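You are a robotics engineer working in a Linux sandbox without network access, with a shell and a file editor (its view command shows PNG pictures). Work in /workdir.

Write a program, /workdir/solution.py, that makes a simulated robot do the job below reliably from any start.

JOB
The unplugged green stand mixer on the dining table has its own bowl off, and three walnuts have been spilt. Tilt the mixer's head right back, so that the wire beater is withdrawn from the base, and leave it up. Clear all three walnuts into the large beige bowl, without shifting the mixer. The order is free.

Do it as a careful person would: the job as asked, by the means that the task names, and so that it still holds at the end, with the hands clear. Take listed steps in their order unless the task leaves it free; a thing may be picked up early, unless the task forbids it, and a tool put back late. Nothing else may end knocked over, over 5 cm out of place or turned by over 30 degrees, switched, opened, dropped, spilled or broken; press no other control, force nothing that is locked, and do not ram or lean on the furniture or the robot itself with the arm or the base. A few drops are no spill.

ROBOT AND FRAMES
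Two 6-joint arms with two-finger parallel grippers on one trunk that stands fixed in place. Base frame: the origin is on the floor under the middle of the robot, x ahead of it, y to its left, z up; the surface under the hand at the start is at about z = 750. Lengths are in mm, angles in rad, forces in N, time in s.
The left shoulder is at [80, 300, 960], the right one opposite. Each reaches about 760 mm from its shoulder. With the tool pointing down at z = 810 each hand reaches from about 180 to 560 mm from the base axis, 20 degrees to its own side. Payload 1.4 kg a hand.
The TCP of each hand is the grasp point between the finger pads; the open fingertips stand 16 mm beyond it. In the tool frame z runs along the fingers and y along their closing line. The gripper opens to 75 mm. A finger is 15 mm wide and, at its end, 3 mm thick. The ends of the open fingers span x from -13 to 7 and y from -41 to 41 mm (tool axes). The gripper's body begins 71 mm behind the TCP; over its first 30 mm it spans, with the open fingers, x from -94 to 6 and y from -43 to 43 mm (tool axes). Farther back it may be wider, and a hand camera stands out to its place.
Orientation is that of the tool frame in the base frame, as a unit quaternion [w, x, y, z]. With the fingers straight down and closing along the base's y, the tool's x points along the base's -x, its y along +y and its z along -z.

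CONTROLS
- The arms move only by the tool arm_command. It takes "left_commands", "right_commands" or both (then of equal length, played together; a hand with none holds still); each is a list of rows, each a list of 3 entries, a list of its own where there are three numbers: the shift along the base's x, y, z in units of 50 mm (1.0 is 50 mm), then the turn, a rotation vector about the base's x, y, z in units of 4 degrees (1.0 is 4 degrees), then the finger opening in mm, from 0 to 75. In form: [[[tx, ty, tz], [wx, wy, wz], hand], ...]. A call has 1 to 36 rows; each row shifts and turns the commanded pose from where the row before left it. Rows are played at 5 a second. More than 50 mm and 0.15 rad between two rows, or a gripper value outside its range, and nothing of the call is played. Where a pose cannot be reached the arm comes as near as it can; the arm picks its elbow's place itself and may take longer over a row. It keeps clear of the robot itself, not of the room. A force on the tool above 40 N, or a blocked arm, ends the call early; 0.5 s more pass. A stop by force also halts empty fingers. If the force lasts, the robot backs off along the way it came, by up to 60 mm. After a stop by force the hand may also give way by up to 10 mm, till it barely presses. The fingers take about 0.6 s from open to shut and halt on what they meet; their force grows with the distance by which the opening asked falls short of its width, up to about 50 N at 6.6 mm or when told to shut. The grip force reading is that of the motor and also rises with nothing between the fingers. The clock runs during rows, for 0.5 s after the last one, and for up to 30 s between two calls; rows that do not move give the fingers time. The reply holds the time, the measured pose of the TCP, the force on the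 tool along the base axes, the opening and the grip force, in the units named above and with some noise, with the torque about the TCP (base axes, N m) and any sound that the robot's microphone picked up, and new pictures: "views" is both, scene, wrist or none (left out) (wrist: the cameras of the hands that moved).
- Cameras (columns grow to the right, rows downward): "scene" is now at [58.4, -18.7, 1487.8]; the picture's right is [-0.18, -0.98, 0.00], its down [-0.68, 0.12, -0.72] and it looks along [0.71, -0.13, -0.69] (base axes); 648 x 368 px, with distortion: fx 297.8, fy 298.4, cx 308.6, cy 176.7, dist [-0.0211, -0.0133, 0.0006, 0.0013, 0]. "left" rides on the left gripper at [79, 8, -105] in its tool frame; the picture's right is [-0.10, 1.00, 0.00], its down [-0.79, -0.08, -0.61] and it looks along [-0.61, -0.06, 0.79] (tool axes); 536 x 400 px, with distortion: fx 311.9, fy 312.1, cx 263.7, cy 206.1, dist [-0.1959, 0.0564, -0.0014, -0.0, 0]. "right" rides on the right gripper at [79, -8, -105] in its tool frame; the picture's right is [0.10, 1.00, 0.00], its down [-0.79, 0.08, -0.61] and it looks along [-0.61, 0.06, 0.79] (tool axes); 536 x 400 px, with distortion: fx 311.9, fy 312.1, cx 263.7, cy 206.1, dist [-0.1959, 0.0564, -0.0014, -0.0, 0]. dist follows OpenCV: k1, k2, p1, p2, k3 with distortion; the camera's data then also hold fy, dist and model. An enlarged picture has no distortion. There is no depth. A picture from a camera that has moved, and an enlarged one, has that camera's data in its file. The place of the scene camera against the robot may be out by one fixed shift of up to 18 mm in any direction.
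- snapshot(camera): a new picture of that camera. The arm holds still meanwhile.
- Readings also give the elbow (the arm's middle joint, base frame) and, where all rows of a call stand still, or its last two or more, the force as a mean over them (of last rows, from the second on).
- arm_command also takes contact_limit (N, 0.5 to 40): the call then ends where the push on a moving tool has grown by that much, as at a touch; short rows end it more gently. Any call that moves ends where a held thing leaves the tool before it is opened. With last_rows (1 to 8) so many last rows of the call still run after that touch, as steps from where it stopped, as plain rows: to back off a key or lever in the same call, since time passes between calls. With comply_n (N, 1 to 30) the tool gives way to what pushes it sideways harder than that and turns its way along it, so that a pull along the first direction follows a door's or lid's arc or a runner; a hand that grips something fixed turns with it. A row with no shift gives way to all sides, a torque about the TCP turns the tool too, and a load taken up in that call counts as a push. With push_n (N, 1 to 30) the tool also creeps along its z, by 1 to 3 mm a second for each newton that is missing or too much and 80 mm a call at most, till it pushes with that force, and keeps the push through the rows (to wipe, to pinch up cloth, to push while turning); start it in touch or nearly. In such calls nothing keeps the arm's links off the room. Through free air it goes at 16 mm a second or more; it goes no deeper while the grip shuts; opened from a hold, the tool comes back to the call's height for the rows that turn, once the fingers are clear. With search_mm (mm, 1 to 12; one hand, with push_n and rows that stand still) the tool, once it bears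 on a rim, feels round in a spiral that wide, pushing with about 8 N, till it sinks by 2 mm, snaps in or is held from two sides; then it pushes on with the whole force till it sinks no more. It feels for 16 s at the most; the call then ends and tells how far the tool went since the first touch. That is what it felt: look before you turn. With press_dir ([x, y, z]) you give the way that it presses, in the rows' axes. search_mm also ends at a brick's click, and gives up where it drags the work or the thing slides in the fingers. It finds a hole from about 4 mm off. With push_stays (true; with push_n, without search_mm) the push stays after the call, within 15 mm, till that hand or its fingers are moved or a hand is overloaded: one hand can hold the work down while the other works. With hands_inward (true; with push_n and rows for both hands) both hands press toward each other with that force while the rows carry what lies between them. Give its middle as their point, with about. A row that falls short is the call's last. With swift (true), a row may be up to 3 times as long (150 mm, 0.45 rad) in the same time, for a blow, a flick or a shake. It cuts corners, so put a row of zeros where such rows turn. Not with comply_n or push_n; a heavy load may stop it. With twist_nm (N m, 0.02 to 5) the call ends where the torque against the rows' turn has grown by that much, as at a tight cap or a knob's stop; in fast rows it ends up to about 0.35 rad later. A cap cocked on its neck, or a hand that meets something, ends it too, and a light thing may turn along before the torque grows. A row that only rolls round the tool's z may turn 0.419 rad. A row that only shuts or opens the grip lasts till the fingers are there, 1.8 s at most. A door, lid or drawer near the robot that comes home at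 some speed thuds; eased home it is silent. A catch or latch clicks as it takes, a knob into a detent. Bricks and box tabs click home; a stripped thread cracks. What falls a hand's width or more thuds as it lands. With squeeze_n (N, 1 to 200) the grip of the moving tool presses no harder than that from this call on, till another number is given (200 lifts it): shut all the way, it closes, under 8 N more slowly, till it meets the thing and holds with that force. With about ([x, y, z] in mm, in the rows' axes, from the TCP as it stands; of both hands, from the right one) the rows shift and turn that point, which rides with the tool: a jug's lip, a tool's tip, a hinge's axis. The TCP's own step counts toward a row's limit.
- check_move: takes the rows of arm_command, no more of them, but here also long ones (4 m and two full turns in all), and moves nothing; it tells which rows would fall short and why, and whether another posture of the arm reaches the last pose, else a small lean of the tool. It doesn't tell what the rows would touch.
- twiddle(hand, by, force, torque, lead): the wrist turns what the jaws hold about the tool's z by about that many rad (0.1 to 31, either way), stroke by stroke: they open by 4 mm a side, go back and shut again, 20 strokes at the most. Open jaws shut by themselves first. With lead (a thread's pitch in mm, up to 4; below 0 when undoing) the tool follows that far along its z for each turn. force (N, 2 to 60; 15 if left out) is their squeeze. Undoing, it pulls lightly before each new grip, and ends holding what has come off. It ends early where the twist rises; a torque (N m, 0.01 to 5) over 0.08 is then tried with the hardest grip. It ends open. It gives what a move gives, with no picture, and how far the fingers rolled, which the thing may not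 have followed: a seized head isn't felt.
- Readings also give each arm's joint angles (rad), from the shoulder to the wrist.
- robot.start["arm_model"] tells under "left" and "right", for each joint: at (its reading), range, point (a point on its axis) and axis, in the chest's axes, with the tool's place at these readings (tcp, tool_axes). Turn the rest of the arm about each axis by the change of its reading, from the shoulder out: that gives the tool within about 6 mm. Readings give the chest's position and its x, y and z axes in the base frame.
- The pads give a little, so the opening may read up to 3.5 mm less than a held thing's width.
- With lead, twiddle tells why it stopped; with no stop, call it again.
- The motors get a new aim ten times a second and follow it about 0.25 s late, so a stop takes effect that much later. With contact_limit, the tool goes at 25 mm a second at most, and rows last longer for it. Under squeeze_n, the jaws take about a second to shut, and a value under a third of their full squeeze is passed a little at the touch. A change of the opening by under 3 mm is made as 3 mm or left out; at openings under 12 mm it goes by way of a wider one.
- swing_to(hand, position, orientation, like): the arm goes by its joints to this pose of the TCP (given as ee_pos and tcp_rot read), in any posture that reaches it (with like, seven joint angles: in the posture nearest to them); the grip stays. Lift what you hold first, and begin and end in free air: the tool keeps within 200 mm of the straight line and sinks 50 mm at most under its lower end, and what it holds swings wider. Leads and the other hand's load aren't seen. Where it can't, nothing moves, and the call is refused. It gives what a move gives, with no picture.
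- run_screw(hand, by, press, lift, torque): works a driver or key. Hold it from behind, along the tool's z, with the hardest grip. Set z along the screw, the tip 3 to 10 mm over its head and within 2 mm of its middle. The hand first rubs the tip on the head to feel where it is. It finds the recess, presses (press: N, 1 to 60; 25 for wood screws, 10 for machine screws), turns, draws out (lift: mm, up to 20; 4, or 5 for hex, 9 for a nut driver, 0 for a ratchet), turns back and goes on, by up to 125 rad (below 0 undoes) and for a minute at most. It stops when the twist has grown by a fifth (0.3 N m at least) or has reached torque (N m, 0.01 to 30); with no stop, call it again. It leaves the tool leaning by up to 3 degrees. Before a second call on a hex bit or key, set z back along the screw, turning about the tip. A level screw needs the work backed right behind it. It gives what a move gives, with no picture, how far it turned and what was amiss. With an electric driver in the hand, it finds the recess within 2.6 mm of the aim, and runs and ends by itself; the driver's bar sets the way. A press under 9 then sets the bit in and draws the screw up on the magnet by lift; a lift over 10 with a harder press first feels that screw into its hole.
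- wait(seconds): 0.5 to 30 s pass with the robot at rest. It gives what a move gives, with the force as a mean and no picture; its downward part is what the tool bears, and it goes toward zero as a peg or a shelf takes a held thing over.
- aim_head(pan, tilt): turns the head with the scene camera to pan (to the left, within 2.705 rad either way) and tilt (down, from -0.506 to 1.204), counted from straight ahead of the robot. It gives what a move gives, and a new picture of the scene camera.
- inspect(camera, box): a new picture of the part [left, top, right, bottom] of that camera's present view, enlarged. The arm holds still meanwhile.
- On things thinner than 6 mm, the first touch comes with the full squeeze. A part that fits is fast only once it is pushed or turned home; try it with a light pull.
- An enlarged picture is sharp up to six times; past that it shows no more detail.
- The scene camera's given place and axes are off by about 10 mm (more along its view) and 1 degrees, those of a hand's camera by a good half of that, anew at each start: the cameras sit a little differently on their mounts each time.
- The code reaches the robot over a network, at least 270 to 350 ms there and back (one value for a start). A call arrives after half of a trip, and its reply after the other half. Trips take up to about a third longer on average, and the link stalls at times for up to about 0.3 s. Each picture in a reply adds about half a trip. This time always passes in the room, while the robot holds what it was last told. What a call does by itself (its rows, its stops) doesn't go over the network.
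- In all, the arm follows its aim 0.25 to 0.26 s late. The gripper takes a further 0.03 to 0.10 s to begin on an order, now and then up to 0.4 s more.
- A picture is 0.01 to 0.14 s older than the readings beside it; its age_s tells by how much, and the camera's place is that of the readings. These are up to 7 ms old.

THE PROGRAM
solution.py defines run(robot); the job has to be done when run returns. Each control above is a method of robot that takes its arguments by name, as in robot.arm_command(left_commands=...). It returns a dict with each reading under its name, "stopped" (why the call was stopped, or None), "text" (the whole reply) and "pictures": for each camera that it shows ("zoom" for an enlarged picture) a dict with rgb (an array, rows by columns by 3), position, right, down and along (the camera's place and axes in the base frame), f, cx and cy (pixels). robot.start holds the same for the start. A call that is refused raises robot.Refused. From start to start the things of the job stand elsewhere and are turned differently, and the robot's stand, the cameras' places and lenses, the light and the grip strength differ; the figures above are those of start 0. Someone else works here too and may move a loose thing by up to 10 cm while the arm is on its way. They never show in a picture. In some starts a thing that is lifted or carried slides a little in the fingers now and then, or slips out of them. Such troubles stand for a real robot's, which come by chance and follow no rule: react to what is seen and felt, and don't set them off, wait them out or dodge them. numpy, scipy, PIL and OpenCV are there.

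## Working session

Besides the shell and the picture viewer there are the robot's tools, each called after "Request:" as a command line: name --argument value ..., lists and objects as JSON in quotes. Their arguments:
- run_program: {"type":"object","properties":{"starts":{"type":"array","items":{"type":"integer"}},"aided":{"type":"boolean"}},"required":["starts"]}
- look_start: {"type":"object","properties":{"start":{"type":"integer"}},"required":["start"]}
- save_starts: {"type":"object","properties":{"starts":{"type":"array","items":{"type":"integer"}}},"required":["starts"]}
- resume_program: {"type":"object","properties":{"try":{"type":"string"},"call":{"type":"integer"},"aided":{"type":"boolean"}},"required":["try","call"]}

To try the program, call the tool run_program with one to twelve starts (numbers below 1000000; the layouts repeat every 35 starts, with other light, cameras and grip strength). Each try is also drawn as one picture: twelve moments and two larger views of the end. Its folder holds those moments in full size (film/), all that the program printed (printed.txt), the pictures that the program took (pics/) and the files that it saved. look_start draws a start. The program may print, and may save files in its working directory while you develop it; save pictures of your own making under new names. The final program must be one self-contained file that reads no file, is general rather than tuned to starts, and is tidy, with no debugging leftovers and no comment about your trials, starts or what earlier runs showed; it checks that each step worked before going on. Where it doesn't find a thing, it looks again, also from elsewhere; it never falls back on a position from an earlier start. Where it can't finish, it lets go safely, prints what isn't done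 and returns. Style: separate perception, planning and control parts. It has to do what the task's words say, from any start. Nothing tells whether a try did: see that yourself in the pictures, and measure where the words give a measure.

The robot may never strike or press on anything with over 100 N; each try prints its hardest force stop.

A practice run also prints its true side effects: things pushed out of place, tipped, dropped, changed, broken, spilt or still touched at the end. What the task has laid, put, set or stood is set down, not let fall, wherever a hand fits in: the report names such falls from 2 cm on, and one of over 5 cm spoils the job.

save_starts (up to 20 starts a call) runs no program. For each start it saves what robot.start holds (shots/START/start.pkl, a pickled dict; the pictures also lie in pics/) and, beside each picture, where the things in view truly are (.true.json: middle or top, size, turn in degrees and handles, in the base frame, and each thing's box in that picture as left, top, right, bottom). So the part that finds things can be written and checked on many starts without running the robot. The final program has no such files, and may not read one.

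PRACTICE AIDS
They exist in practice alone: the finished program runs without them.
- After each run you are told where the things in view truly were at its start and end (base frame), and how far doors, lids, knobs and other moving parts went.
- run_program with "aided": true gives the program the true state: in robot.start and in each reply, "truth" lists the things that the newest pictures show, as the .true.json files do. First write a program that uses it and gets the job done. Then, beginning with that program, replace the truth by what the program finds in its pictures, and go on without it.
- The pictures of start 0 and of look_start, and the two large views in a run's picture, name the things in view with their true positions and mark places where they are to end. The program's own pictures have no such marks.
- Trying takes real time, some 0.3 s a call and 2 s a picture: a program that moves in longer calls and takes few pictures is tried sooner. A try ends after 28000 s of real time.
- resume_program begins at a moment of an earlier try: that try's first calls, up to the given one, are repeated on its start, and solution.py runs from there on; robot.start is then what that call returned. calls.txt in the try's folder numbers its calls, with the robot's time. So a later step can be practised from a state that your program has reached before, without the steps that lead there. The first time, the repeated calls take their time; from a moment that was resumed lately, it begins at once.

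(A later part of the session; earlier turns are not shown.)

```bash
cd /workdir; cat src/p5_control.py | head -330
```

```text
# ======================================================================================
# Control
# ======================================================================================

TRAVEL_PACE, CARRY_PACE, NEAR_PACE = 36.0, 22.0, 10.0  # mm a row
WALNUT_SQUEEZE, BAR_SQUEEZE = 18, 30
TOUCH = 11.0  # more force than the joints' friction shows
RIGHT_BACK = FULL_TILT - 2.5 * DEG
MOST_STEPS, MOST_LIFTS = 24, 6


class Setback(Exception):
    """A step did not work. The job backs out, looks at the scene anew and goes on from there."""


class Link:
    """The robot, and the latest of each of its readings."""

    def __init__(self, robot):
        self.robot, self.readings = robot, dict(robot.start)

    def call(self, control, **arguments):
        try:
            reply = getattr(self.robot, control)(**arguments)
        except self.robot.Refused as refusal:
            raise Setback(f"{control} was refused: {refusal}") from refusal
        self.readings.update(reply)
        return reply

    def picture(self, camera):
        return self.call("snapshot", camera=camera)["pictures"][camera]


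class Hand:
    """One arm with its gripper and its camera."""

    def __init__(self, link, name):
        self.link, self.name, self.arm = link, name, Arm(name)
        self.aim, self.opening = self.pose, FULL_OPENING
        self.pick = None  # how the walnut in the fingers was picked
        self.exit = None  # the least opening and the poses that lead out of a tight place
        self.mount, self.mount_support = np.eye(4), 0.0
        self.calibrate(link.robot.start["pictures"][name])

    def reading(self, name):
        return np.asarray(self.link.readings[f"{self.name}_{name}"], float)

    @property
    def pose(self):
        return pose_of(self.tcp, Rotation.from_quat(np.roll(self.reading("tcp_rot"), -1)).as_matrix())

    @property
    def tcp(self):
        return self.reading("ee_pos")

    @property
    def width(self):
        return float(self.reading("grip_width"))

    @property
    def held(self):
        """Where a held walnut is in the tool's frame, or None."""
        return self.pick.hold if self.pick and self.width > 22 else None

    def screen(self):
        """This arm as a part that hides things from the scene camera."""
        centres, radii, _ = self.arm.balls(self.arm.joints(self.pose)[0], self.width)
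        return Screen(centres, radii + 14), np.eye(4)

    def calibrate(self, picture):
        mount, support = find_camera_mount(View(picture, inverse(self.pose)), self.width)
        if support > max(self.mount_support, 0.7):
            self.mount, self.mount_support = mount, support

    def look(self):
        picture = self.link.picture(self.name)
        covers = [(shape, self.pose) for shape in (PALM, *map(Block, finger_points(self.width)))]
        if self.held is not None:
            covers.append((WALNUT_COVER, self.pose @ pose_of(self.held)))
        return HandView(picture, self.pose @ self.mount @ inverse(self.pose), covers, self.tcp)

    def play(self, aims, still=1, **options):
        """Command these poses, a row each, and then some rows that stand still."""
        rows = []
        for aim in [*aims, *[aims[-1]] * still]:
            shift, rotation = (aim - self.aim)[:3, 3] / 50, turn_between(self.aim, aim) / (4 * DEG)
            rows.append([shift.tolist(), rotation.tolist(), float(self.opening)])
            self.aim = aim
        for first in range(0, len(rows), 36):
            reply = self.link.call("arm_command", **{f"{self.name}_commands": rows[first:first + 36]}, **options)
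            if reply["stopped"]:
                self.aim = self.pose
                raise Setback(f"the {self.name} arm was stopped: {reply['stopped']}")

    def follow(self, path, pace):
        """Go along a path of joint angles from where the hand is, easing in and out."""
        poses = self.arm.chain(path)[0]
        turns = norm(np.array([turn_between(a, b) for a, b in zip(poses, poses[1:])]))
        effort = np.r_[0, np.cumsum(np.maximum(norm(np.diff(poses[:, :3, 3], axis=0)), 280 * turns))] / pace
        rows = int(np.ceil(effort[-1])) + 2
        speed = np.minimum(np.minimum(np.arange(rows) + 1, rows - np.arange(rows)), 2.5)
        marks = effort[-1] * np.cumsum(speed) / speed.sum()
        self.aim = poses[0]
        self.play(self.arm.chain(np.stack([np.interp(marks, effort, joint) for joint in path.T], 1))[0])

    def glide(self, *poses, pace=NEAR_PACE):
        self.follow(between(self.arm.joints(np.array([self.pose, *poses]))[0]), pace)

    def settle(self, pose, tolerance=1.5):
        """Glide to a pose, and make up for what the soft joints fall short of it, unless the hand meets something."""
        for _ in range(4):
            if norm(pose[:3, 3] - self.tcp) < tolerance:
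                break
            self.glide(pose)
            if norm(self.reading("contact_force")) > TOUCH:
                break

    def travel(self, scene, goal, opening):
        """Go to a pose by a route that is clear of the things."""
        path = plan_route(self.arm, scene, self.pose, goal, max(self.width, opening), self.held)
        if path is None:
            raise Setback(f"the {self.name} hand has no clear way")
        self.opening = opening
        self.follow(path, TRAVEL_PACE if self.held is None else CARRY_PACE)

    @contextmanager
    def step_from(self, scene, entry, opening):
        """Go to the pose from which a step starts, and back out after it. If the step fails, plans are warned."""
        try:
            self.travel(scene, entry, opening)
            self.exit = opening, [self.pose]
            yield
        except Setback:
            self.arm.mishaps.append(entry)
            raise
        self.back_out()

    def back_out(self):
        if self.exit:
            (opening, poses), self.exit = self.exit, None
            if self.opening < opening:
                self.opening, self.pick = opening, None
                self.play([self.aim], still=3)
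            if norm(poses[-1][:3, 3] - self.tcp) > 3:
                self.glide(*poses, pace=1.5 * NEAR_PACE)

    def grip(self, squeeze):
        self.opening = 0.0
        self.play([self.aim], still=4, squeeze_n=squeeze)

    def check_hold(self):
        if self.held is None:
            raise Setback("the walnut slipped out of the fingers")

    def set_down(self, reach):
        """Lower the held walnut to its place. It is let go as the hand backs out."""
        self.check_hold()
        way_out = [reach.pose(share) for share in (0.25, 0.6, 1.0)]
        self.glide(*way_out[::-1], reach.pose(0.05))
        self.settle(reach.pose(), 2.5)
        self.check_hold()
        self.exit = RELEASE_OPENING, way_out

    def put_on_level(self, scene, put):
        with self.step_from(scene, put.pose(1.0), 0.0):
            self.set_down(put)

    def rest(self, scene):
        """Back out, put a held walnut back where it lay, and go aside."""
        self.back_out()
        if self.held is not None:
            self.put_on_level(scene, self.pick)
        self.pick = None
        if norm(self.tcp - rest_pose(self.arm)[:3, 3]) > 30:
            self.travel(scene, rest_pose(self.arm), FULL_OPENING)


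class Lookout:
    """Surveys the things with the scene camera."""
    AIMS = [(0, 0.8), (0.6, 0.8), (-0.6, 0.8), (0, 0.5), (0, 1.1)]

    def __init__(self, link, hands):
        self.link, self.hands = link, hands
        self.mount, self.mount_doubt, self.wide = np.eye(4), 1.0, None

    @property
    def correction(self):
        return self.wide.pose @ inverse(self.wide.read_pose)

    def correct(self, motion):
        """Move the camera, and with it all that is seen from now on."""
        self.wide.pose = motion @ self.wide.pose
        self.mount = inverse(self.wide.read_pose) @ self.wide.pose

    def look(self):
        self.wide = View(self.link.picture("scene"), covers=[hand.screen() for hand in self.hands])
        self.wide.pose = self.wide.read_pose @ self.mount

    def close_up(self, points):
        reply = self.link.call("inspect", camera="scene", box=self.wide.box_round(points, 12))
        return View(reply["pictures"]["zoom"], self.correction, self.wide.covers)

    def mixer(self, last):
        """The mixer's place and tilt; it is looked for where it was last, and then everywhere."""
        fits = [fit_mixer(self.wide, last.moved(-last.mixer[2, 3] * Z), self.mount_doubt)] if last else []
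        if not fits or fits[0][2] < 0.7:
            fits += [fit_mixer(self.wide, guess, self.mount_doubt)
                     for tilt in np.linspace(0, FULL_TILT, 5) for guess in guess_mixers(self.wide, tilt, 4)]
        scene, rough, _ = max(fits, key=lambda fit: fit[2])
        corners = np.vstack([apply(scene.mixer, BASE.corners), apply(scene.head_pose(), HEAD.corners)])
        view = self.close_up(apply(inverse(rough), corners))
        view.pose = rough @ view.pose
        scene, fine, support = fit_mixer(view, scene, self.mount_doubt)
        if support < 0.55:
            return None
        self.correct(fine @ rough)
        self.mount_doubt = 1e-3
        return scene

    def bowl(self, scene, last):
        """The scene with the bowl and the walnuts in it; it is looked for where it was last, and then everywhere."""
        for near, radius in [*([(last.bowl, 130)] if last else []), (scene.mixer[:3, 3], 620)]:
            place = find_bowl(self.wide, scene, near * (1, 1, 0), radius)[0]
            view = self.close_up(np.vstack([circle(place + z * Z, 125) for z in (TABLE_TOP, BOWL.rim_height)]))
            place, _, support = find_bowl(view, scene, place, 15)
            if support > 0.6:
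                return with_walnuts(replace(scene, bowl=place, walnuts=()), view, patch(place, 70, 3))
        return None

    def walnuts_near(self, scene, centre, radius):
        if not self.wide.shows(self.wide.project(centre)):
            return scene
        return with_walnuts(scene, self.close_up(circle(centre, radius)), patch(centre, radius, 3))

    def survey(self, last):
        """The scene, with the walnuts that are on the mixer or in the bowl. It turns the head if it has to."""
        for aim in [None, *self.AIMS]:
            if aim:
                self.link.call("aim_head", pan=aim[0], tilt=aim[1])
            self.look()
            scene = self.mixer(last)
            scene = scene and self.bowl(scene, last)
            if scene:
                return self.walnuts_near(scene, apply(scene.mixer, vec(-90, 0, BASE_TOP)), 215)
        raise Setback("the mixer or the bowl is not to be seen")


class Job:
    """Surveys the scene, does the next step that it calls for, and surveys it again."""

    def __init__(self, robot):
        self.link = Link(robot)
        self.hands = [Hand(self.link, name) for name in ("left", "right")]
        self.arms = [hand.arm for hand in self.hands]
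        self.lookout = Lookout(self.link, self.hands)
        self.scene = None
        self.lifts = 0
        self.misses = []  # the places where a hand's camera found no walnut

    def hand_of(self, plan):
        return self.hands[self.arms.index(plan.arm)]

    # ----- The mixer's head

    def sight_handle(self, hand, twist, reach):
        """Shift the scene to where the hand's camera shows the mixer. Returns the view's twist."""
        guess = twisted(twist, hand.tcp)
        motion, support = align(hand.look(), moved_parts(self.scene.mixer_parts(), guess),
                                vec(25, 25, 25, *[HandView.TWIST_DOUBT] * 3), reach, vec(-0.3, 0, 0.3) * reach)
        if support < 0.45:
            raise Setback("the hand's camera does not find the mixer where it was")
        self.scene = self.scene.moved(hand.tcp - apply(inverse(motion @ guess), hand.tcp))
        return turn_between(np.eye(4), motion @ guess)

    def raise_head(self):
        self.lifts += 1
        lift = plan_lift(self.arms, self.scene)
        if lift is None:
            raise Setback("neither hand can reach the mixer's handle")
        hand, surveyed, twist = self.hand_of(lift), self.scene, 0 * Z
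        with hand.step_from(self.scene, lift.entry(self.scene), bar_opening(self.scene)):
            for reach, distance in ((84, 40), (36, 0), (24, 0)):
                twist = self.sight_handle(hand, twist, reach)
                hand.settle(backed(lift.pose(self.scene), distance))
            self.lookout.correct(pose_of((self.scene.mixer - surveyed.mixer)[:3, 3] * (1, 1, 0)))
            hand.grip(BAR_SQUEEZE)
            if not 6 < hand.width < 17:
                raise Setback("the fingers did not close on the handle")
            self.scene = self.scene.moved(hand.tcp - lift.pose(self.scene)[:3, 3])
            try:
                self.swing_head(hand, lift)
            finally:
                hand.exit = BAR_RELEASE, [backed(hand.pose, 25), backed(hand.pose, 70)]

    def swing_head(self, hand, lift):
        """Lead the held handle up its arc, with just the force that it takes, till the head meets its stop."""
        def lead_to(tilt, force):
            stage = replace(self.scene, tilt=tilt)
            aim = hand.arm.chain(hand.arm.pressing(lift.pose(stage), force * bar_heading(stage)))[0]
            rows = 1 + int(max(norm((aim - hand.aim)[:3, 3]) / NEAR_PACE, norm(turn_between(hand.aim, aim)) / 0.04))
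            way = np.linspace(*hand.arm.joints(np.array([hand.aim, aim]))[0], rows + 1)[1:]
            hand.play(hand.arm.chain(way)[0], still=3)
            asked, now = (apply(inverse(stage.mixer), point) - HINGE for point in (lift.pose(stage)[:3, 3], hand.tcp))
            self.scene = replace(stage, tilt=tilt + np.arctan2(np.cross(asked, now)[1], asked @ now))
            if hand.width < 5:
                raise Setback("the handle slipped out of the fingers")
            return -hand.reading("mean force") @ bar_heading(self.scene)

        hand.aim, force, pushes = hand.pose, 4.0, []
        while self.scene.tilt < FULL_TILT - 5 * DEG:
            if force > 30 or len(pushes) > 90:
                raise Setback("the head does not give way")
            tilt = self.scene.tilt
            pushes.append(lead_to(tilt + 1.5 * DEG, force))
            force = max(0.0, force + np.interp(self.scene.tilt - tilt, vec(0.4, 1.3, 2.2, 4) * DEG, (2, 0, 0, -2)))
        running = np.median(pushes[-4:] or [13.0])
        for tilt in np.arange(self.scene.tilt + 1.5 * DEG, FULL_TILT + 4 * DEG, 0.3 * DEG):
            if lead_to(tilt, force) > running + 3.5 and self.scene.tilt > RIGHT_BACK:
                break
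        lead_to(self.scene.tilt, 0.0)

    # ----- The walnuts

    def sight_walnut(self, hand, pick, leeway):
        """The pick, moved to where the hand's camera shows its walnut."""
        steps = np.linspace(-leeway, leeway, 13)
        found = find_walnuts(hand.look(), pick.place + np.array(list(product(steps, repeat=3))))
        nearest = min(found, key=lambda centre: norm(centre - pick.place), default=None)
```

```bash
cd /workdir; sed -n 326,470p src/p5_control.py
```

```text
    def sight_walnut(self, hand, pick, leeway):
        """The pick, moved to where the hand's camera shows its walnut."""
        steps = np.linspace(-leeway, leeway, 13)
        found = find_walnuts(hand.look(), pick.place + np.array(list(product(steps, repeat=3))))
        nearest = min(found, key=lambda centre: norm(centre - pick.place), default=None)
        if nearest is None or norm(nearest - pick.place) > 1.3 * leeway:
            self.misses.append(pick.place)
            raise Setback("the hand's camera does not find the walnut where it was")
        return replace(pick, place=nearest)

    def take(self, hand, pick):
        with hand.step_from(self.scene, pick.pose(1.0), PICK_OPENING):
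            others = self.scene.without(pick.place)
            for leeway, share, above in ((24, 0.4, 0), (15, 0.0, 6), (12, 0.0, 0)):
                pick = self.sight_walnut(hand, pick, leeway)
                hand.settle(shifted(pick.pose(share), above * Z), 1.5 + 5 * share)
            hand.grip(WALNUT_SQUEEZE)
            if not 26 < hand.width < 40:
                raise Setback("the fingers did not close on the walnut")
            self.scene, hand.pick, hand.exit = others, pick, (0.0, [pick.pose(0.4), pick.pose(1.0)])
        hand.check_hold()

    def sight_bowl(self, hand):
        """Put the bowl, and the walnuts in it, where the hand's camera shows them. Returns how far it was off."""
        view, before = hand.look(), self.scene
        place, twist, support = find_bowl(view, before, before.bowl, 130)
        if support < 0.7:
            raise Setback("the hand's camera does not find the bowl")
        view.move(twisted(-twist, view.pivot))
        self.scene = with_walnuts(before.with_bowl_at(place), view, patch(place, 70, 3))
        return norm(place - before.bowl)

    def put_in_bowl(self, hand):
        for _ in range(3):
            hand.check_hold()
            drop_off = plan_drop_off(hand.arm, self.scene, hand.held)
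            if drop_off is None:
                break
            with hand.step_from(self.scene, drop_off.pose(1.0), 0.0):
                if self.sight_bowl(hand) < 30:
                    drop_off = plan_drop_off(hand.arm, self.scene, drop_off.hold, like=drop_off)
                    if drop_off:
                        hand.set_down(drop_off)
                        return
        raise Setback("the hand cannot reach into the bowl")

    def clear_walnut(self):
        pick, relay = plan_clearing(self.arms, self.scene)
        if pick is None:
            raise Setback("no hand can bring a walnut to the bowl")
        hand = self.hand_of(pick)
        self.take(hand, pick)
        if relay:
            place = relay.place + hand.pick.place - pick.place
            hand.put_on_level(self.scene, replace(relay, place=place))
        else:
            self.put_in_bowl(hand)

    # ----- Looking round

    def look_by_hand(self, target):
        look = best_of(plan_look(arm, self.scene, target) for arm in self.arms)
        if look:
            hand = self.hand_of(look)
            hand.travel(self.scene, look.pose(), FULL_OPENING)
            if self.scene.in_bowl(target):
                self.sight_bowl(hand)
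            else:
                self.scene = with_walnuts(self.scene, hand.look(), patch(target, 150, 3))
            hand.rest(self.scene)

    def looks(self):
        """Look at the scene, pausing after each look: the survey, into the bowl, over the table and behind things."""
        self.scene = self.lookout.survey(self.scene)
        yield
        self.look_by_hand(self.scene.resting(self.scene.bowl))
        yield
        middle = self.scene.middle() + TABLE_TOP * Z
        for tile in sorted(patch(middle, SEARCH_RADIUS, 220), key=lambda tile: norm(tile - middle)):
            self.scene = self.lookout.walnuts_near(self.scene, tile, 175)
            yield
        for spot in search_spots(self.scene, self.lookout.wide):
            self.look_by_hand(spot)
            yield

    def look_round(self):
        """Look till the next step is plain or all the walnuts are seen in the bowl."""
        for _ in self.looks():
            for centre in self.scene.loose_walnuts():
                if sum(norm(centre - miss) < 25 for miss in self.misses) >= 3:
                    self.scene = self.scene.without(centre)
            if self.next_step() or self.scene.cleared() >= WALNUT_COUNT:
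                return

    # ----- The job as a whole

    def make_ready(self):
        """Bring the hands out of the scene camera's view, and calibrate their cameras again where that is unsure."""
        for hand in self.hands:
            hand.glide(shifted(hand.pose, 30 * Z), rest_pose(hand.arm), pace=TRAVEL_PACE)
            if hand.mount_support < 0.85:
                hand.calibrate(self.link.picture(hand.name))

    def rest_hands(self):
        if self.scene is None:
            self.make_ready()
        else:
            for hand in self.hands:
                hand.rest(self.scene)

    def next_step(self):
        if self.scene.tilt < RIGHT_BACK and self.lifts < MOST_LIFTS:
            return self.raise_head
        if self.scene.cleared() < WALNUT_COUNT and self.scene.loose_walnuts():
            return self.clear_walnut
        return None

    def undone(self):
        if self.scene is None:
            return ["the mixer and the bowl were not found"]
        missing = WALNUT_COUNT - self.scene.cleared()
        return (["the mixer's head is not right back"] * bool(self.scene.tilt < RIGHT_BACK)
                + [f"{missing} of the walnuts not seen in the bowl"] * (missing > 0))

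    def run(self):
        """The last two rounds begin no new step, so that the hands can let go and come clear."""
        for rounds_left in range(MOST_STEPS + 2, 0, -1):
            try:
                self.rest_hands()
                self.look_round()
                step = self.next_step()
                if step is None or rounds_left <= 2:
                    break
                step()
            except Setback as setback:
                print(f"Setback: {setback}.")
        undone = "; ".join(self.undone())
        print(f"Not done: {undone}." if undone else "Done: the head is right back and the walnuts are in the bowl.")


def run(robot):
    Job(robot).run()
```

```bash
cd /workdir; cat src/p4_planning.py
```

```text
# ======================================================================================
# Planning
# ======================================================================================

PICK_OPENING, RELEASE_OPENING, BAR_OPENING, BAR_RELEASE = 62.0, 44.0, 50.0, 26.0
WALNUT_HOLD = vec(-0.5, 0, 7)  # held here, a walnut's underside stands about 3 mm beyond the fingertips
ROUTE_ROOM, AMPLE_ROOM, LEAST_ROOM = 24.0, 10.0, 1.5
AMPLE_SPARE, LEAST_SPARE = 50.0, 2.0
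EASY_FLEX = 0.25  # how far a soft joint may give under a load at no cost
RELAY_COST = 3.0
SEARCH_RADIUS = 380.0


def room_at(arm, parts, angles, opening, held=None, grazing=False, ample=AMPLE_ROOM):
    """The gap between the arm and the things, up to `ample`. Far from the TCP it is less sure, and counts for less.

    With `grazing`, the fingertips may come down to the level surfaces that a walnut can lie on.
    """
    centres, radii, distances = arm.balls(angles, opening, held)
    doubt = 1 + np.minimum(distances, 180) / 80
    margin = radii + ample * doubt
    gap = np.broadcast_to(margin, centres.shape[:-1]).copy()
    for shape, pose in parts:
        local = apply(inverse(pose), centres)
        near = np.nonzero(np.maximum(shape.low - local, local - shape.high).max(-1) < margin)
        credit = 14 * (distances[near[-1]] < 55) if grazing and shape in (TABLE, BASE, PLATE) else 0
        gap[near] = np.minimum(gap[near], shape.distance(local[near]) + credit)
    return ((gap - radii) / doubt).min(-1)


class Rating:
    """Weighs candidate moves by their cost and by the room and the reach that they have to spare.

    A move costs more if its `entry`, the pose that it starts from, is like that of one that has failed.
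    """

    def __init__(self, arm, entry, cost):
        self.arm, self.cost, self.spare = arm, cost, np.minimum(arm.joints(entry)[1], AMPLE_SPARE)
        self.room = np.full(len(cost), AMPLE_ROOM)
        for mishap in arm.mishaps:
            apart = ((entry - mishap) ** 2).sum(-2)
            self.cost = self.cost + 3 * np.exp(-apart[:, 3] / 60 ** 2 - 8 * apart[:, :3].sum(1))

    def must_reach(self, poses):
        self.spare = np.minimum(self.spare, self.arm.joints(poses)[1])

    def must_bear(self, poses, force):
        aims = self.arm.pressing(poses, force)
        self.spare = np.minimum(self.spare, self.arm.travel_left(aims))
        self.cost = self.cost + 40 * np.maximum(abs(aims - self.arm.joints(poses)[0]).max(-1) - EASY_FLEX, 0)

    def must_clear(self, poses, parts, opening, **options):
        self.must_reach(poses)
        worth = np.flatnonzero((self.spare > 0) & (self.room > -5))
        for some in np.array_split(worth, 1 + len(worth) // 200):
            room = room_at(self.arm, parts, self.arm.joints(poses[some])[0], opening, **options)
            self.room[some] = np.minimum(self.room[some], room)

    @property
    def feasible(self):
        return (self.room > LEAST_ROOM) & (self.spare > LEAST_SPARE)

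    @property
    def merit(self):
        def worth(amount, ample):
            return np.log(np.maximum(amount, 1) / ample) + np.minimum(amount - 1, 0) / 4
        room = np.where(self.spare > 0, self.room, -5)
        return 6 * worth(room, AMPLE_ROOM) + 3 * worth(self.spare, AMPLE_SPARE) - self.cost


def search(make, rate, *ranges):
    """The best plan that make(...) gives for values within the ranges, or None if none is feasible.

    Ever fewer of the best random candidates are improved, each by itself, in ever smaller steps.
    """
    low, high = np.array(ranges, float).T
    size, random = len(ranges), np.random.default_rng(0)
    values = random.uniform(low, high, (50 * size ** 2, size))
    merits = rate(make(*values.T)).merit
    for share, width in ((20, 0.12), (14, 0.08), (9, 0.06), (5, 0.04), (3, 0.03), (2, 0.02), (1, 0.015), (1, 0.01)):
        best = values[np.argsort(-merits)[:share * size]]
        steps = width * (high - low) * random.normal(size=(len(best), 10, size))
        steps[:, 0] = 0
        tries = np.clip(best[:, None] + steps, low, high)
        merits = rate(make(*tries.reshape(-1, size).T)).merit.reshape(len(best), -1)
        values, merits = tries[np.arange(len(best)), merits.argmax(1)], merits.max(1)
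    rating = rate(make(*values.T))
    index = np.where(rating.feasible, rating.merit, -np.inf).argmax()
    return replace(make(*values[index]), merit=rating.merit[index]) if rating.feasible[index] else None


def best_of(plans):
    return max((plan for plan in plans if plan is not None), key=lambda plan: plan.merit, default=None)


def stacked(*columns):
    return np.stack(np.broadcast_arrays(*columns), -1).astype(float)


def backed(poses, distance):
    """Tool poses drawn back along the fingers."""
    return shifted(poses, -distance * poses[..., :3, 2])


@dataclass(frozen=True)
class Lift:
    """A way to hold the head's handle through its arc, with one finger above the bar and one below."""
    arm: Arm
    roll: float
    first_slant: float
    last_slant: float
    first_pitch: float
    last_pitch: float
    sideways: float
    depth: float
    merit: float = 0.0

    def pose(self, scene):
        share = scene.tilt / FULL_TILT
        slant = (1 - share) * self.first_slant + share * self.last_slant
        pitch = (1 - share) * self.first_pitch + share * self.last_pitch
        axes = scene.mixer[:3, :3] @ turn(stacked(0, pitch, 0)) @ tool_axes(slant, np.pi / 2, self.roll)
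        grip = apply(scene.head_pose(), BAR_MIDDLE + stacked(0, self.sideways, 0))
        return pose_of(grip, axes) @ pose_of(stacked(2, 0, -self.depth))

    def entry(self, scene):
        return backed(self.pose(scene), 110)


def bar_heading(scene):
    """The way that the handle goes as the head rises."""
    return unit(scene.head_pose()[:3, :3] @ np.cross(Y, BAR_MIDDLE - HINGE))


def bar_opening(scene):
    return np.interp(scene.tilt, (0, 20 * DEG), (BAR_OPENING, BAR_RELEASE))


def plan_lift(arms, scene):
    stages = [replace(scene, tilt=tilt) for tilt in np.linspace(scene.tilt, FULL_TILT, 3)]
    checks = [*[(stage, 2 * BAR.radius, 0) for stage in stages], *[(scene, bar_opening(scene), d) for d in (0, 110)],
              *[(stages[-1], BAR_RELEASE, d) for d in (0, 25, 70)]]

    def rate(lifts):
        pitches = abs(lifts.first_pitch) + abs(lifts.last_pitch + 0.2)
        slants = abs(lifts.first_slant) + abs(lifts.last_slant) + abs(lifts.last_slant - lifts.first_slant)
        rating = Rating(lifts.arm, lifts.entry(scene),
                        2 * slants + 2 * pitches + abs(lifts.sideways) / 16 + (lifts.depth - 5) / 4)
        for stage in stages:
            rating.must_reach(lifts.pose(stage))
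            rating.must_bear(lifts.pose(stage), (15 if stage is stages[0] else 12) * bar_heading(stage))
        for stage, opening, distance in checks:
            parts = [part for part in stage.parts() if part[0] is not BAR]
            rating.must_clear(backed(lifts.pose(stage), distance), parts, opening)
        return rating

    ranges = (-0.6, 0.6), (-0.6, 0.6), (-0.4, 0.25), (-0.6, 0.3), (-12, 12), (5, 8)
    return best_of(search(partial(Lift, arm, roll), rate, *ranges) for arm in arms for roll in (-np.pi / 2, np.pi / 2))


@dataclass(frozen=True)
class Reach:
    """A straight move that brings the point `hold` of the tool to a place; `way_out` leads back."""
    arm: Arm
    place: np.ndarray
    axes: np.ndarray
    way_out: np.ndarray
    hold: np.ndarray = field(default_factory=WALNUT_HOLD.copy)
    merit: float = 0.0

    @property
    def lean(self):
        return np.arccos(np.clip(-self.axes[..., 2, 2], -1, 1))

    def pose(self, share_out=0.0):
        return pose_of(self.place + share_out * self.way_out, self.axes) @ pose_of(-self.hold)


def plan_pick(arm, scene, place, leans=(0, 55 * DEG)):
    """How to take a walnut from a place on a level surface, or to set one down there."""
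    parts = scene.without(place).parts()

    def make(heading, lean):
        axes = tool_axes(heading, lean)
        return Reach(arm, place, axes, 70 * unit(0.4 * Z - axes[..., 2]))

    def rate(reaches):
        wrist = arm.joints(reaches.pose())[0][:, 4:] - (np.pi / 2, 0)
        rating = Rating(arm, reaches.pose(1.0), 5 * abs(reaches.lean - 25 * DEG) + abs(wrist).sum(1))
        for share in (0.0, 0.4, 1.0):
            rating.must_clear(reaches.pose(share), parts, PICK_OPENING + 6, grazing=True)
        return rating

    return search(make, rate, (-np.pi, np.pi), leans)


def plan_relay(pick, scene, other_arm):
    """Where to set a picked walnut down on the mixer's base, so that the other hand can take it on."""
    options = []
    for local in product((-132, -20), (-75, 0, 75)):
        place = scene.resting(apply(scene.mixer, vec(*local, 0)))
        level = np.ptp(scene.resting(circle(place, 12, 8))[:, 2]) < 1
        if level and all(norm(place - centre) > 55 for centre in scene.walnuts):
            onward = plan_pick(other_arm, scene, place)
            put = onward and plan_pick(pick.arm, scene, place, (pick.lean - 8 * DEG, pick.lean + 8 * DEG))
            options.append(put and replace(put, merit=put.merit + onward.merit))
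    return best_of(options)


def plan_drop_off(arm, scene, hold, like=None):
    """How to set a held walnut down in the bowl; with `like`, in the attitude of that plan."""
    parts = [(WALNUT_CORE if shape is WALNUT else shape, pose) for shape, pose in scene.parts()]
    floor = scene.resting(scene.bowl)[2]

    def make(x, y, gap, retreat, *attitude):
        axes = like.axes if like else tool_axes(*attitude)
        place = scene.resting(scene.bowl + stacked(x, y, 0))
        for centre in scene.walnuts:
            rise = np.sqrt(np.maximum((2 * WALNUT.radius + 2) ** 2 - norm((place - centre)[..., :2]) ** 2, 0))
            place[..., 2] = np.maximum(place[..., 2], (centre[2] + rise) * (rise > 0))
        place[..., 2] += gap
        slope = Z + axes[..., 2] / axes[..., 2:, 2] * (1, 1, 0) * np.asarray(retreat)[..., None]
        return Reach(arm, place, axes, (scene.bowl[2] + BOWL.rim_height + 50 - place[..., 2:]) * slope, hold)

    def rate(reaches):
        wrist = arm.joints(reaches.pose())[0][:, 4:] - (np.pi / 2, 0)
        off_centre, fall = norm((reaches.place - scene.bowl)[:, :2]), reaches.place[:, 2] - floor
        rating = Rating(arm, reaches.pose(1.0), np.interp(fall, (0, 13, 22, 60), (0, 3, 12, 20))
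                        + (off_centre / 40) ** 2 + 0.5 * abs(wrist).sum(1))
        for share in (0.0, 0.25, 0.6, 1.0):
            rating.must_clear(reaches.pose(share), parts, RELEASE_OPENING, held=hold if share > 0.5 else None)
        return rating

    outward = arm.heading_to(scene.bowl)
    attitudes = () if like else ((outward - 0.8, outward + 0.8), (0, 50 * DEG), (-1.6, 1.6))
    return search(make, rate, (-46, 46), (-46, 46), (4, 9), (0, 1), *attitudes)


def plan_clearing(arms, scene):
    """The pick of the walnut that is easiest to clear, and a place to relay it to if one hand cannot do it all."""
    drop_offs = {arm: plan_drop_off(arm, scene, WALNUT_HOLD) for arm in arms}
    picks = [pick for arm in arms for walnut in scene.loose_walnuts() if (pick := plan_pick(arm, scene, walnut))]
    options = [(pick.merit + drop_offs[pick.arm].merit, pick, None) for pick in picks if drop_offs[pick.arm]]
    best = max((merit for merit, *_ in options), default=-np.inf)
    for pick, other in product(picks, arms):
        if other is not pick.arm and drop_offs[other]:
            merit = pick.merit + drop_offs[other].merit - RELAY_COST
            relay = plan_relay(pick, scene, other) if merit > best else None
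            if relay:
                options.append((merit + relay.merit, pick, relay))
    return max(options, key=lambda option: option[0], default=(0, None, None))[1:]


def plan_look(arm, scene, target):
    """How to hold the hand so that its camera looks down on a point."""
    def make(heading, lean):
        return Reach(arm, target, tool_axes(heading, lean), Z, vec(-30, 0, 170))

    def rate(reaches):
        rating = Rating(arm, reaches.pose(), 4 * reaches.lean + abs(arm.joints(reaches.pose())[0][:, 5]))
        rating.must_clear(reaches.pose(), scene.parts(), FULL_OPENING)
        return rating

    return search(make, rate, (-np.pi, np.pi), (0, 40 * DEG))


def between(angles, spacing=0.025):
    """Closely spaced joint angles along straight joint moves through the given ones."""
    steps = [np.linspace(a, b, 2 + int(abs(b - a).max() / spacing))[1:] for a, b in zip(angles, angles[1:])]
    return np.vstack([angles[:1], *steps])


def plan_route(arm, scene, start, goal, opening, held=None):
    """Joint angles that lead the tool from one pose to another, by a short way that keeps well clear of the things."""
    ends, parts = arm.joints(np.array([start, goal]))[0], scene.parts()
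    needed = min(AMPLE_ROOM / 2, room_at(arm, parts, ends, opening, held).min() - 1)
    routes = [ends]
    for poses in [np.array([start, goal]), *arm.chain(np.linspace(*ends, 5)[1:-1])[0][:, None]]:
        for shift in product((0, -50, -110, -190), (-90, 0, 90), (-70, 0, 25, 55, 100, 160)):
            angles, spare = arm.joints(shifted(poses, shift))
            if spare.min() > LEAST_SPARE:
                routes.append(np.vstack([ends[:1], angles, ends[1:]]))

    def steps(path):
        return norm(np.gradient(arm.chain(path)[0][:, :3, 3], axis=0)) + 2

    best, least_cost = None, np.inf
    for path in sorted(map(between, routes), key=lambda path: steps(path).sum()):
        if steps(path).sum() > least_cost:
            break
        room = room_at(arm, parts, path, opening, held, ample=ROUTE_ROOM)
        cost = steps(path) @ (1 + 25 * (1 - room / ROUTE_ROOM) ** 2)
        if room.min() >= needed and cost < least_cost:
            best, least_cost = path, cost
    return best


def rest_pose(arm):
    """Where a hand waits: out to its side, clear of the things and of the scene camera's view of them."""
    return pose_of(vec(320, 430 * arm.side, 930), tool_axes(25 * DEG * arm.side, 0.0))


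def search_spots(scene, view):
    """Where a hand should look for a lost walnut: first where the view is blocked, then near the things."""
    middle = scene.middle()
    spots = scene.resting(patch(middle, SEARCH_RADIUS, 20))
    spots = spots[~scene.in_bowl(spots) & (COLUMN.distance(apply(inverse(scene.mixer), spots)) > 10)]
    scores = 150 * ~view.sees(spots, scene.parts()[1:]) - norm(spots - middle - TABLE_TOP * Z)
    return spots[strongest(scores, spots, 140, 14)]
```

```bash
cd /workdir; cat src/p2_vision.py src/p3_find.py
```

```text
# ======================================================================================
# Perception
# ======================================================================================


class View:
    """A picture with the model and the pose of the camera that took it, and the robot's parts that cover some of it.

    Things may show HEIGHT_DOUBT off their known height, and turned by TWIST_DOUBT about the pivot.
    """
    HEIGHT_DOUBT, TWIST_DOUBT = 1.5, 1e-4

    def __init__(self, picture, correction=np.eye(4), covers=(), pivot=0 * Z):
        self.rgb, self.covers, self.pivot = np.asarray(picture["rgb"]), covers, pivot
        axes = np.stack([picture[name] for name in ("right", "down", "along")], 1)
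        self.read_pose = pose_of(picture["position"], Rotation.from_matrix(axes).as_matrix())
        self.pose = correction @ self.read_pose
        self.focal = vec(picture["f"], picture.get("fy", picture["f"]))
        self.centre = vec(picture["cx"], picture["cy"])
        self.distortion = np.asarray(picture.get("dist", np.zeros(5)), float)
        self.size = vec(self.rgb.shape[1], self.rgb.shape[0])
        self.tones = np.log(cv2.GaussianBlur(self.rgb.astype(np.float32), (0, 0), 0.8) + 20)

    @property
    def eye(self):
        return self.pose[:3, 3]

    def move(self, motion):
        self.pose, self.covers = motion @ self.pose, moved_parts(self.covers, motion)

    def project(self, points):
        """The pixels of points; those behind or far beside the camera land far outside."""
        local = (np.asarray(points) - self.eye) @ self.pose[:3, :3]
        depth = np.maximum(local[..., 2], 1e-3)
        x, y = local[..., 0] / depth, local[..., 1] / depth
        k1, k2, p1, p2, k3 = self.distortion
        r2 = np.minimum(x * x + y * y, 2.5)
        gain = 1 + r2 * (k1 + r2 * (k2 + r2 * k3))
        bent = np.stack([x * gain + 2 * p1 * x * y + p2 * (r2 + 2 * x * x),
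                         y * gain + p1 * (r2 + 2 * y * y) + 2 * p2 * x * y], -1)
        return self.centre + self.focal * np.clip(bent, -30, 30)

    def rays(self, pixels):
        flat = (np.asarray(pixels, float) - self.centre) / self.focal
        straight = cv2.undistortPoints(flat.reshape(-1, 1, 2), np.eye(3), self.distortion)
        local = np.c_[straight.reshape(-1, 2), np.ones(len(straight))]
        return unit(local @ self.pose[:3, :3].T).reshape(flat.shape[:-1] + (3,))

    def at_height(self, pixels, height):
        rays = self.rays(pixels)
        return self.eye + rays * ((height - self.eye[2]) / np.minimum(rays[..., 2:], -1e-3))

    def shows(self, pixels, border=3):
        return ((pixels >= border) & (pixels <= self.size - 1 - border)).all(-1)

    def sees(self, points, parts=()):
        """Which points are in the picture, and hidden neither by the robot nor by these parts."""
        seen = self.shows(self.project(points))
        for shape, pose in [*self.covers, *parts]:
            seen[seen] = ~shape.hides(apply(inverse(pose), self.eye), apply(inverse(pose), points[seen]))
        return seen

    def sample(self, pixels):
        """The log tones at pixels."""
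        flat = np.asarray(pixels, np.float32).reshape(-1, 2)
        rows = np.resize(flat, (len(flat) // 500 + 1, 500, 2))
        found = cv2.remap(self.tones, rows, None, cv2.INTER_LINEAR, borderMode=cv2.BORDER_REPLICATE)
        return found.reshape(-1, 3)[:len(flat)].reshape(np.shape(pixels)[:-1] + (3,))

    def box_round(self, points, margin):
        """The part of the picture that holds the points, as left, top, right, bottom."""
        pixels = self.project(points)
        low = np.clip(pixels.min(0) - margin, 0, self.size - 60)
        high = np.clip(pixels.max(0) + margin, low + 50, self.size - 1)
        return [int(v) for v in (*low, *high)]


class HandView(View):
    """A view from a hand, whose true pose is less sure."""
    HEIGHT_DOUBT, TWIST_DOUBT = 12.0, 0.06


def moved_parts(parts, motion):
    return [(shape, motion @ pose) for shape, pose in parts]


def greenness(tones):
    return tones[..., 1] - (tones[..., 0] + tones[..., 2]) / 2


def edge_strength(contrast, step):
    """How well steps of tone from the inside to the outside of a thing suit its kind of contrast."""
    brighter = step.mean(-1)
    colder = step[..., 2] - step[..., 0]
    coloured = norm(step - brighter[..., None])
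    if contrast == "dark":
        strength = brighter + coloured
    elif contrast == "light":
        strength = -brighter
    elif contrast == "on green":
        strength = 3 * greenness(step) + 0.2 * brighter
    elif contrast == "walnut":
        strength = 2 * colder + np.where(brighter > 0, brighter, -0.3 * brighter * (colder > 0))
    elif contrast == "rim":
        strength = 0.7 * abs(brighter) + 2 * coloured + 1.5 * colder
    else:
        strength = abs(brighter) + 2 * coloured
    return np.maximum(strength, 0)


class Outline:
    """The visible outline of posed shapes in a view, as points with outward normals."""

    def __init__(self, view, parts):
        self.view, pieces = view, []
        for index, (shape, pose) in enumerate(parts):
            if shape.contrast is None:
                continue
            local, outward = shape.outline(apply(inverse(pose), view.eye))
            points = apply(pose, local)
            pixels, seen = view.project(points), view.sees(points, parts[:index] + parts[index + 1:])
            runs = view.project(points + np.cross(outward @ pose[:3, :3].T, unit(points - view.eye)))
            normals = unit((pixels - runs)[:, ::-1] * (1, -1))
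            pieces.append((np.full(seen.sum(), index), local[seen], pixels[seen], normals[seen]))
        self.part, self.local, self.pixels, self.normals = map(np.concatenate, zip(*pieces))
        self.contrast = np.array([parts[index][0].contrast for index in self.part])

    def outward(self, parts):
        """By how many pixels each point moves outward when the parts have other poses."""
        poses = np.array([pose for _, pose in parts])[self.part]
        pixels = self.view.project(np.einsum("nij,nj->ni", poses[:, :3, :3], self.local) + poses[:, :3, 3])
        return ((pixels - self.pixels) * self.normals).sum(1)

    def strength(self, step):
        strength = np.zeros(step.shape[:-1])
        for kind in set(self.contrast):
            strength[self.contrast == kind] = edge_strength(kind, step[self.contrast == kind])
        return strength

    def best_shift(self, reach, stride):
        """The shift in the picture under which most of the outline lies on edges, and that share."""
        steps = np.arange(-reach, reach + 1, stride)
        shifts = np.array(list(product(steps, steps)))
        spots = self.pixels[:, None] + shifts
        gap = (0.75 * stride + 1) * self.normals[:, None]
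        strength = self.strength(self.view.sample(spots + gap) - self.view.sample(spots - gap))
        score = (np.minimum(strength / 0.4, 1) * self.view.shows(spots, 0)).mean(0)
        return shifts[score.argmax()], score.max()

    def edges(self, reach):
        """For each point: how far out the nearest sharp edge lies, in pixels, and how strong it is."""
        steps = np.arange(-reach - 4, reach + 5)
        line = self.pixels[:, None] + steps[:, None] * self.normals[:, None]
        side = (self.normals[:, ::-1] * (-1.5, 1.5))[:, None]
        tones = sum(self.view.sample(line + k * side) for k in (-1, 0, 1)) / 3
        strength = self.strength(1.5 * (tones[:, 4:-2] - tones[:, 2:-4]) - 0.45 * (tones[:, 6:] - tones[:, :-6]))
        before, here, after = strength[:, :-2], strength[:, 1:-1], strength[:, 2:]
        merit = np.sqrt(here) * (here >= before) * (here >= after) * np.exp(-0.7 * (steps[4:-4] / reach) ** 2)
        best = (np.arange(len(merit)), merit.argmax(1))
        bend = np.minimum(before[best] - 2 * here[best] + after[best], -1e-6)
        offset = steps[4:-4][best[1]] + np.clip(0.5 * (before[best] - after[best]) / bend, -0.5, 0.5)
        return offset, here[best] * (merit[best] > 0)


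def fit_outline(view, build, start, spread, reaches, prior=None, slack=1.0):
    """Adjust parameters until the outline of the parts build(parameters) lies on the view's edges.

    `spread` tells how far each parameter may be from `prior`, `reaches` how many pixels each round
    searches, and `slack` by how many pixels the shapes may differ from the things. Returns the
    parameters and the share of the outline that found an edge.
    """
    values, spread = np.array(start, float), np.asarray(spread, float)
    prior = values.copy() if prior is None else prior
    support = 0.0
    for reach in reaches:
        outline = Outline(view, build(values))
        if len(outline.part) < 12:
            return values, 0.0
        offset, strength = outline.edges(reach)
        trust = 0.4 * strength / (strength + 0.2)
        slope = 1e3 * np.stack([outline.outward(build(values + 1e-3 * step)) for step in np.diag(spread)], 1)
        change = np.zeros(len(values))
        for tolerance in np.geomspace(reach, max(0.8 * slack, reach / 5), 6):
            weight = trust / (1 + ((offset - slope @ change) / tolerance) ** 2) ** 2 / tolerance ** 2
            change = np.linalg.solve(slope.T @ (weight[:, None] * slope) + np.eye(len(values)),
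                                     slope.T @ (weight * offset) + (prior - values) / spread)
        values += change * spread
        support = float(np.mean((strength > 0.04) & (abs(offset - slope @ change) < 1.8 * slack)))
    return values, support


def align(view, parts, spread, reach, depths=(0,)):
    """The rigid motion that puts parts where a view shows them, and the support for it.

    It searches `reach` pixels across the view, at each of some `depths` along it.
    """
    outline = Outline(view, parts)
    if len(outline.part) < 12:
        return np.eye(4), 0.0
    centre = np.mean([apply(parts[i][1], point) for i, point in zip(outline.part, outline.local)], 0)
    stride, fits = max(3, reach // 14), []

    def build(step):
        return moved_parts(parts, nudge(step, centre))

    for depth in depths:
        step = np.r_[depth * unit(centre - view.eye), 0, 0, 0]
        shift, _ = Outline(view, build(step)).best_shift(reach, stride)
        step[:3] += view.pose[:3, :2] @ (shift / view.focal) * ((centre - view.eye) @ view.pose[:3, 2] + depth)
        fits.append(fit_outline(view, build, step, spread, [2 * stride + 6, 10, 6, 4, 3], np.zeros(6)))
    step, support = max(fits, key=lambda fit: fit[1])
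    return nudge(step, centre), support


def find_camera_mount(view, opening):
    """The motion that corrects a hand camera's pose in the tool's frame, found from the fingers' outline."""
    outline = FINGER_OUTLINE + opening / 2 * Y
    fingers = [(Edge(chain, contrast="dark", spacing=3), np.eye(4)) for chain in (outline[::-1], outline * (1, -1, 1))]
    motion, support = align(view, fingers, vec(9, 6, 9, 0.008, 0.008, 0.008), 42, depths=range(-24, 25, 8))
    return inverse(motion), support


def strongest(scores, places, apart, count):
    """The indices of the best scores whose places lie apart from each other."""
    scores, chosen = np.array(scores, float), []
    while len(chosen) < count and len(scores) and np.isfinite(scores.max()):
        chosen.append(scores.argmax())
        scores[norm(places - places[chosen[-1]]) < apart] = -np.inf
    return chosen


def guess_mixers(view, tilt, count):
    """Rough places for the mixer in a wide view: green at the head, dark at the base and light around it."""
    head = apply(Scene(np.eye(4), tilt).head_pose(), list(product((-115, -60, 0, 80), (-35, 35), (1005, 1045))))
    base = [(u, v, BASE_TOP) for u, v in product((-150, -95, -20), (-95, 95))] + [(-152, 0, BASE_TOP)]
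    beside = [(-215, v, TABLE_TOP) for v in (-90, 0, 90)] + [(-110, v, TABLE_TOP) for v in (-175, 175)]
    places = patch(vec(650, 0, 0), 560, 16)
    yaws, scores, cast = np.arange(-180, 180, 10) * DEG, [], np.median(greenness(view.tones))
    for yaw in yaws:
        on_head, on_base, on_table = (view.sample(view.project(places[:, None] + np.array(points) @ turn(yaw * Z).T))
                                      for points in (head, base, beside))
        darker = np.median(on_table.mean(-1), 1)[:, None] - on_base.mean(-1)
        greener = greenness(on_head) - cast
        scores.append(np.clip(greener / 0.09, 0, 1).mean(1) + np.clip(darker / 0.35, -0.5, 1).mean(1))
    states = np.array([(*place[:2], 100 * yaw) for yaw in yaws for place in places])
    return [Scene(pose_of((*states[i, :2], 0), turn(states[i, 2] / 100 * Z)), tilt)
            for i in strongest(np.ravel(scores), states, 45, count)]


def fit_mixer(view, scene, camera_doubt):
    """Fit the mixer's place, turn and tilt, and a correction of the camera, to a view. Also gives the support."""
    def state(values):
        return replace(scene, tilt=scene.tilt + values[3],
                       mixer=nudge(vec(*values[:2], 0, 0, 0, values[2]), scene.mixer[:3, 3]) @ scene.mixer)

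    def build(values):
        covers = [(BOWL_COVER, pose) for _, pose in scene.bowl_parts()]
        return moved_parts(state(values).mixer_parts() + covers, inverse(nudge(values[4:], view.eye)))

    values, middle = np.zeros(10), apply(scene.mixer, 900 * Z)
    shift, _ = Outline(view, build(values)).best_shift(8, 2)
    values[:2] = (view.at_height(view.project(middle) + shift, middle[2]) - middle)[:2]
    spread = np.r_[60, 60, 0.2, 0.1, camera_doubt * vec(10, 10, 12, DEG, DEG, DEG)]
    values, support = fit_outline(view, build, values, spread, [8, 8, 8, 6, 4, 3])
    return state(values), nudge(values[4:], view.eye), support


def ring_strength(view, centres, radii, contrast, widths):
    """How strong an edge lies along a ring round each centre. `radii` lead from centre to ring."""
    total = 0
    for width in widths:
        inner, outer = (view.project(centres[:, None] + radii * (1 + side * width)) for side in (-1, 1))
        strength = edge_strength(contrast, view.sample(outer) - view.sample(inner))
        shown = view.shows(outer)
        total = total + (shown * strength / (strength + 0.25)).mean(1) / np.maximum(shown.mean(1), 0.6)
    return total / len(widths)


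def find_bowl(view, scene, near, radius):
    """The bowl's place within a radius of a point, found from its rim, with the view's twist and the support."""
    places = patch(near, radius, 5)
    places = places[BASE.distance(apply(inverse(scene.mixer), places + BASE_TOP * Z)) > 40]
    scores = ring_strength(view, places + BOWL.rim_height * Z, circle(0, BOWL.rim_radius, 40), "rim", (0.03, 0.07))
    spread = (30, 30, view.HEIGHT_DOUBT, view.TWIST_DOUBT, view.TWIST_DOUBT)
    head, fits = (HEAD.as_cover(), scene.head_pose()), []

    def build(values):
        return [(BOWL, twisted(vec(*values[3:], 0), view.pivot) @ pose_of(values[:3])), head]

    for start in (near, *places[strongest(scores, places, 15, 10)]):
        size = view.focal[0] * BOWL.rim_radius / norm(start + BOWL.rim_height * Z - view.eye)
        reaches = [max(least, int(size / part)) for least, part in ((8, 7), (7, 10), (5, 16), (4, 30), (3, 50))]
        values, support = fit_outline(view, build, np.r_[start, 0, 0], spread, reaches, slack=max(1.0, size / 130))
        seen = len(Outline(view, build(values)).part) / len(BOWL.outline(view.eye)[0])
        fits.append((values[:3], vec(*values[3:], 0), support * min(1.0, seen / 0.5)))
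    return max(fits, key=lambda fit: fit[2])


def walnut_rings(view, centres):
    """Vectors from each centre to the outline that a walnut has there."""
    sight = unit(centres - view.eye)
    across = unit(np.cross(sight, view.pose[:3, 1]))
    return circle(0, WALNUT.radius, 20)[:, :2] @ np.stack([across, np.cross(sight, across)], 1)


def brownness(view, centres):
    """How much more red than green a walnut's face at each centre is, for the most part."""
    face = view.sample(view.project(centres[:, None] + 0.6 * walnut_rings(view, centres)[:, ::2]))
    return np.median(face[..., 0] - face[..., 1], axis=1)


def fit_walnut(view, place, covers):
    """The centre of the walnut whose outline lies nearest to a place, and how much it looks like a walnut."""
    def build(centre):
        return [(WALNUT, pose_of(centre)), *covers]

    size = view.focal[0] * WALNUT.radius / norm(place - view.eye)
    reaches = [max(least, int(size / part)) for least, part in ((4, 3), (4, 3), (4, 4), (3, 6))]
    slack = max(1.0, size / 18)
    centre, support = fit_outline(view, build, place, (15, 15, view.HEIGHT_DOUBT), reaches, slack=slack)
    outline = Outline(view, build(centre))
    if support < 0.7 or len(outline.part) < 15:
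        return centre, 0.0
    offset, strength = outline.edges(reaches[-1])
    clarity = np.mean((abs(offset) < 1.8 * slack) * strength / (strength + 0.2))
    return centre, clarity + 0.6 * min(brownness(view, centre[None])[0], 0.2)


def find_walnuts(view, places, covers=()):
    """The walnuts that lie about some places, the clearest first."""
    places = places[view.sees(places)]
    places = places[brownness(view, places) > -0.04] if len(places) else places
    if not len(places):
        return []
    scores = ring_strength(view, places, walnut_rings(view, places), "walnut", (0.08, 0.2))
    directions = unit(places - view.eye) * norm(places - view.eye).mean()
    starts = places[strongest(np.where(scores > 0.15, scores, -np.inf), directions, 11, 14)]
    fits, found = sorted((fit_walnut(view, start, covers) for start in starts), key=lambda fit: -fit[1]), []
    for start, _ in fits:
        nearer = [(WALNUT_COVER, pose_of(other)) for other in found]
        centre, likeness = fit_walnut(view, start, [*covers, *nearer])
        if likeness > 0.45 and view.sees(centre[None], nearer)[0] and all(norm(centre - c) > 26 for c in found):
            found.append(centre)
    return found


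def with_walnuts(scene, view, spots):
    """The scene with the further walnuts that a view shows lying at some spots."""
    covers = [(shape.as_cover(), pose) for shape, pose in scene.parts() if shape in (BASE, COLUMN, BOWL)]
    places = scene.resting(spots)
    found = find_walnuts(view, places[scene.has_room(places)], covers)
    new = [c for c in found if scene.has_room(c) and all(norm(c - known) > 26 for known in scene.walnuts)]
    return replace(scene, walnuts=(*scene.walnuts, *new))
```

```bash
cd /workdir; cat dev/moves.py; python3 dev/moves.py runs/015_* 2>&1 | cut -c1-220; ls runs | tail -12; ls runs/015_start124
```

```text
import pickle,sys,numpy as np
# when did things move, and the biggest forces outside the lift
np.set_printoptions(suppress=True,precision=1,linewidth=200)
import re
for run in sys.argv[1:]:
    L,C=pickle.load(open(run+'/log.pkl','rb')); txt=open(run+'/log.txt').read(); last={}
    sw={int(c) for c in re.findall(r'\[(\d+)\] from ',txt)}
    for i,(c,a,r) in enumerate(C):
        for t in r.get('truth') or []:
            if t['name'] in('batter bowl','stand mixer'):
                k=(tuple(t['centre']),t.get('yaw',t.get('turn')))
                if t['name'] in last and last[t['name']][0]!=k: print(run,t['name'],'calls',last[t['name']][1],'-',i+1,last[t['name']][0],'->',k)
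                last[t['name']]=(k,i+1)
    F=[(round(float(max(np.linalg.norm(r[h+'_contact_force']) for h in('left','right'))),1),i+1) for i,(c,a,r) in enumerate(C) if c=='arm_command' and not {i+1,i}&sw]
    P=[float(p) for p in re.findall(r'push (\S+)',txt)]; R=[abs(float(p)) for p in re.findall(r' rad (\S+) w',txt)]
    print(run,'forces',sorted(F)[-4:],'lift first',max(P[:10]),'max',max(P),'end',P[-3:],'radial',max(R))
runs/015_start105 forces [(7.8, 171), (8.9, 126), (9.5, 76), (10.1, 138)] lift first 13.7 max 22.8 end [14.8, 22.8, -0.0] radial 4.3
runs/015_start112 forces [(9.1, 112), (10.1, 69), (10.6, 111), (11.2, 98)] lift first 13.1 max 18.0 end [13.1, 18.0, 3.6] radial 5.1
runs/015_start115 forces [(5.9, 57), (6.2, 86), (6.8, 90), (8.4, 88)] lift first 15.7 max 18.6 end [12.1, 18.6, 8.8] radial 4.1
runs/015_start121 forces [(7.4, 87), (8.0, 109), (8.0, 115), (8.2, 114)] lift first 14.6 max 19.2 end [16.5, 19.2, 6.8] radial 3.7
runs/015_start124 batter bowl calls 73 - 74 ((471.0, 329.0, 796.0), 70.0) -> ((471.0, 329.0, 796.0), 71.0)
runs/015_start124 batter bowl calls 95 - 96 ((471.0, 329.0, 796.0), 71.0) -> ((471.0, 329.0, 796.0), 70.0)
runs/015_start124 batter bowl calls 96 - 97 ((471.0, 329.0, 796.0), 70.0) -> ((473.0, 330.0, 796.0), 68.0)
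runs/015_start124 forces [(7.3, 87), (7.4, 83), (7.7, 86), (7.9, 2)] lift first 14.7 max 18.8 end [13.4, 18.8, 6.0] radial 4.0
runs/015_start127 forces [(8.2, 91), (8.4, 98), (10.9, 95), (14.3, 93)] lift first 13.1 max 20.9 end [16.3, 20.9, 10.1] radial 5.2
runs/015_start131 forces [(5.9, 100), (6.4, 102), (6.4, 131), (6.9, 94)] lift first 14.8 max 17.1 end [12.8, 17.1, 8.7] radial 3.0
runs/015_start137 forces [(7.7, 120), (8.6, 97), (9.4, 74), (10.1, 178)] lift first 13.8 max 19.1 end [13.0, 19.1, 9.3] radial 5.1
014_start29
014_start3
014_start4
014_start8
015_start105
015_start112
015_start115
015_start121
015_start124
015_start127
015_start131
015_start137
calls.txt
film
film.png
log.pkl
log.txt
pics
printed.txt
solution.py
```

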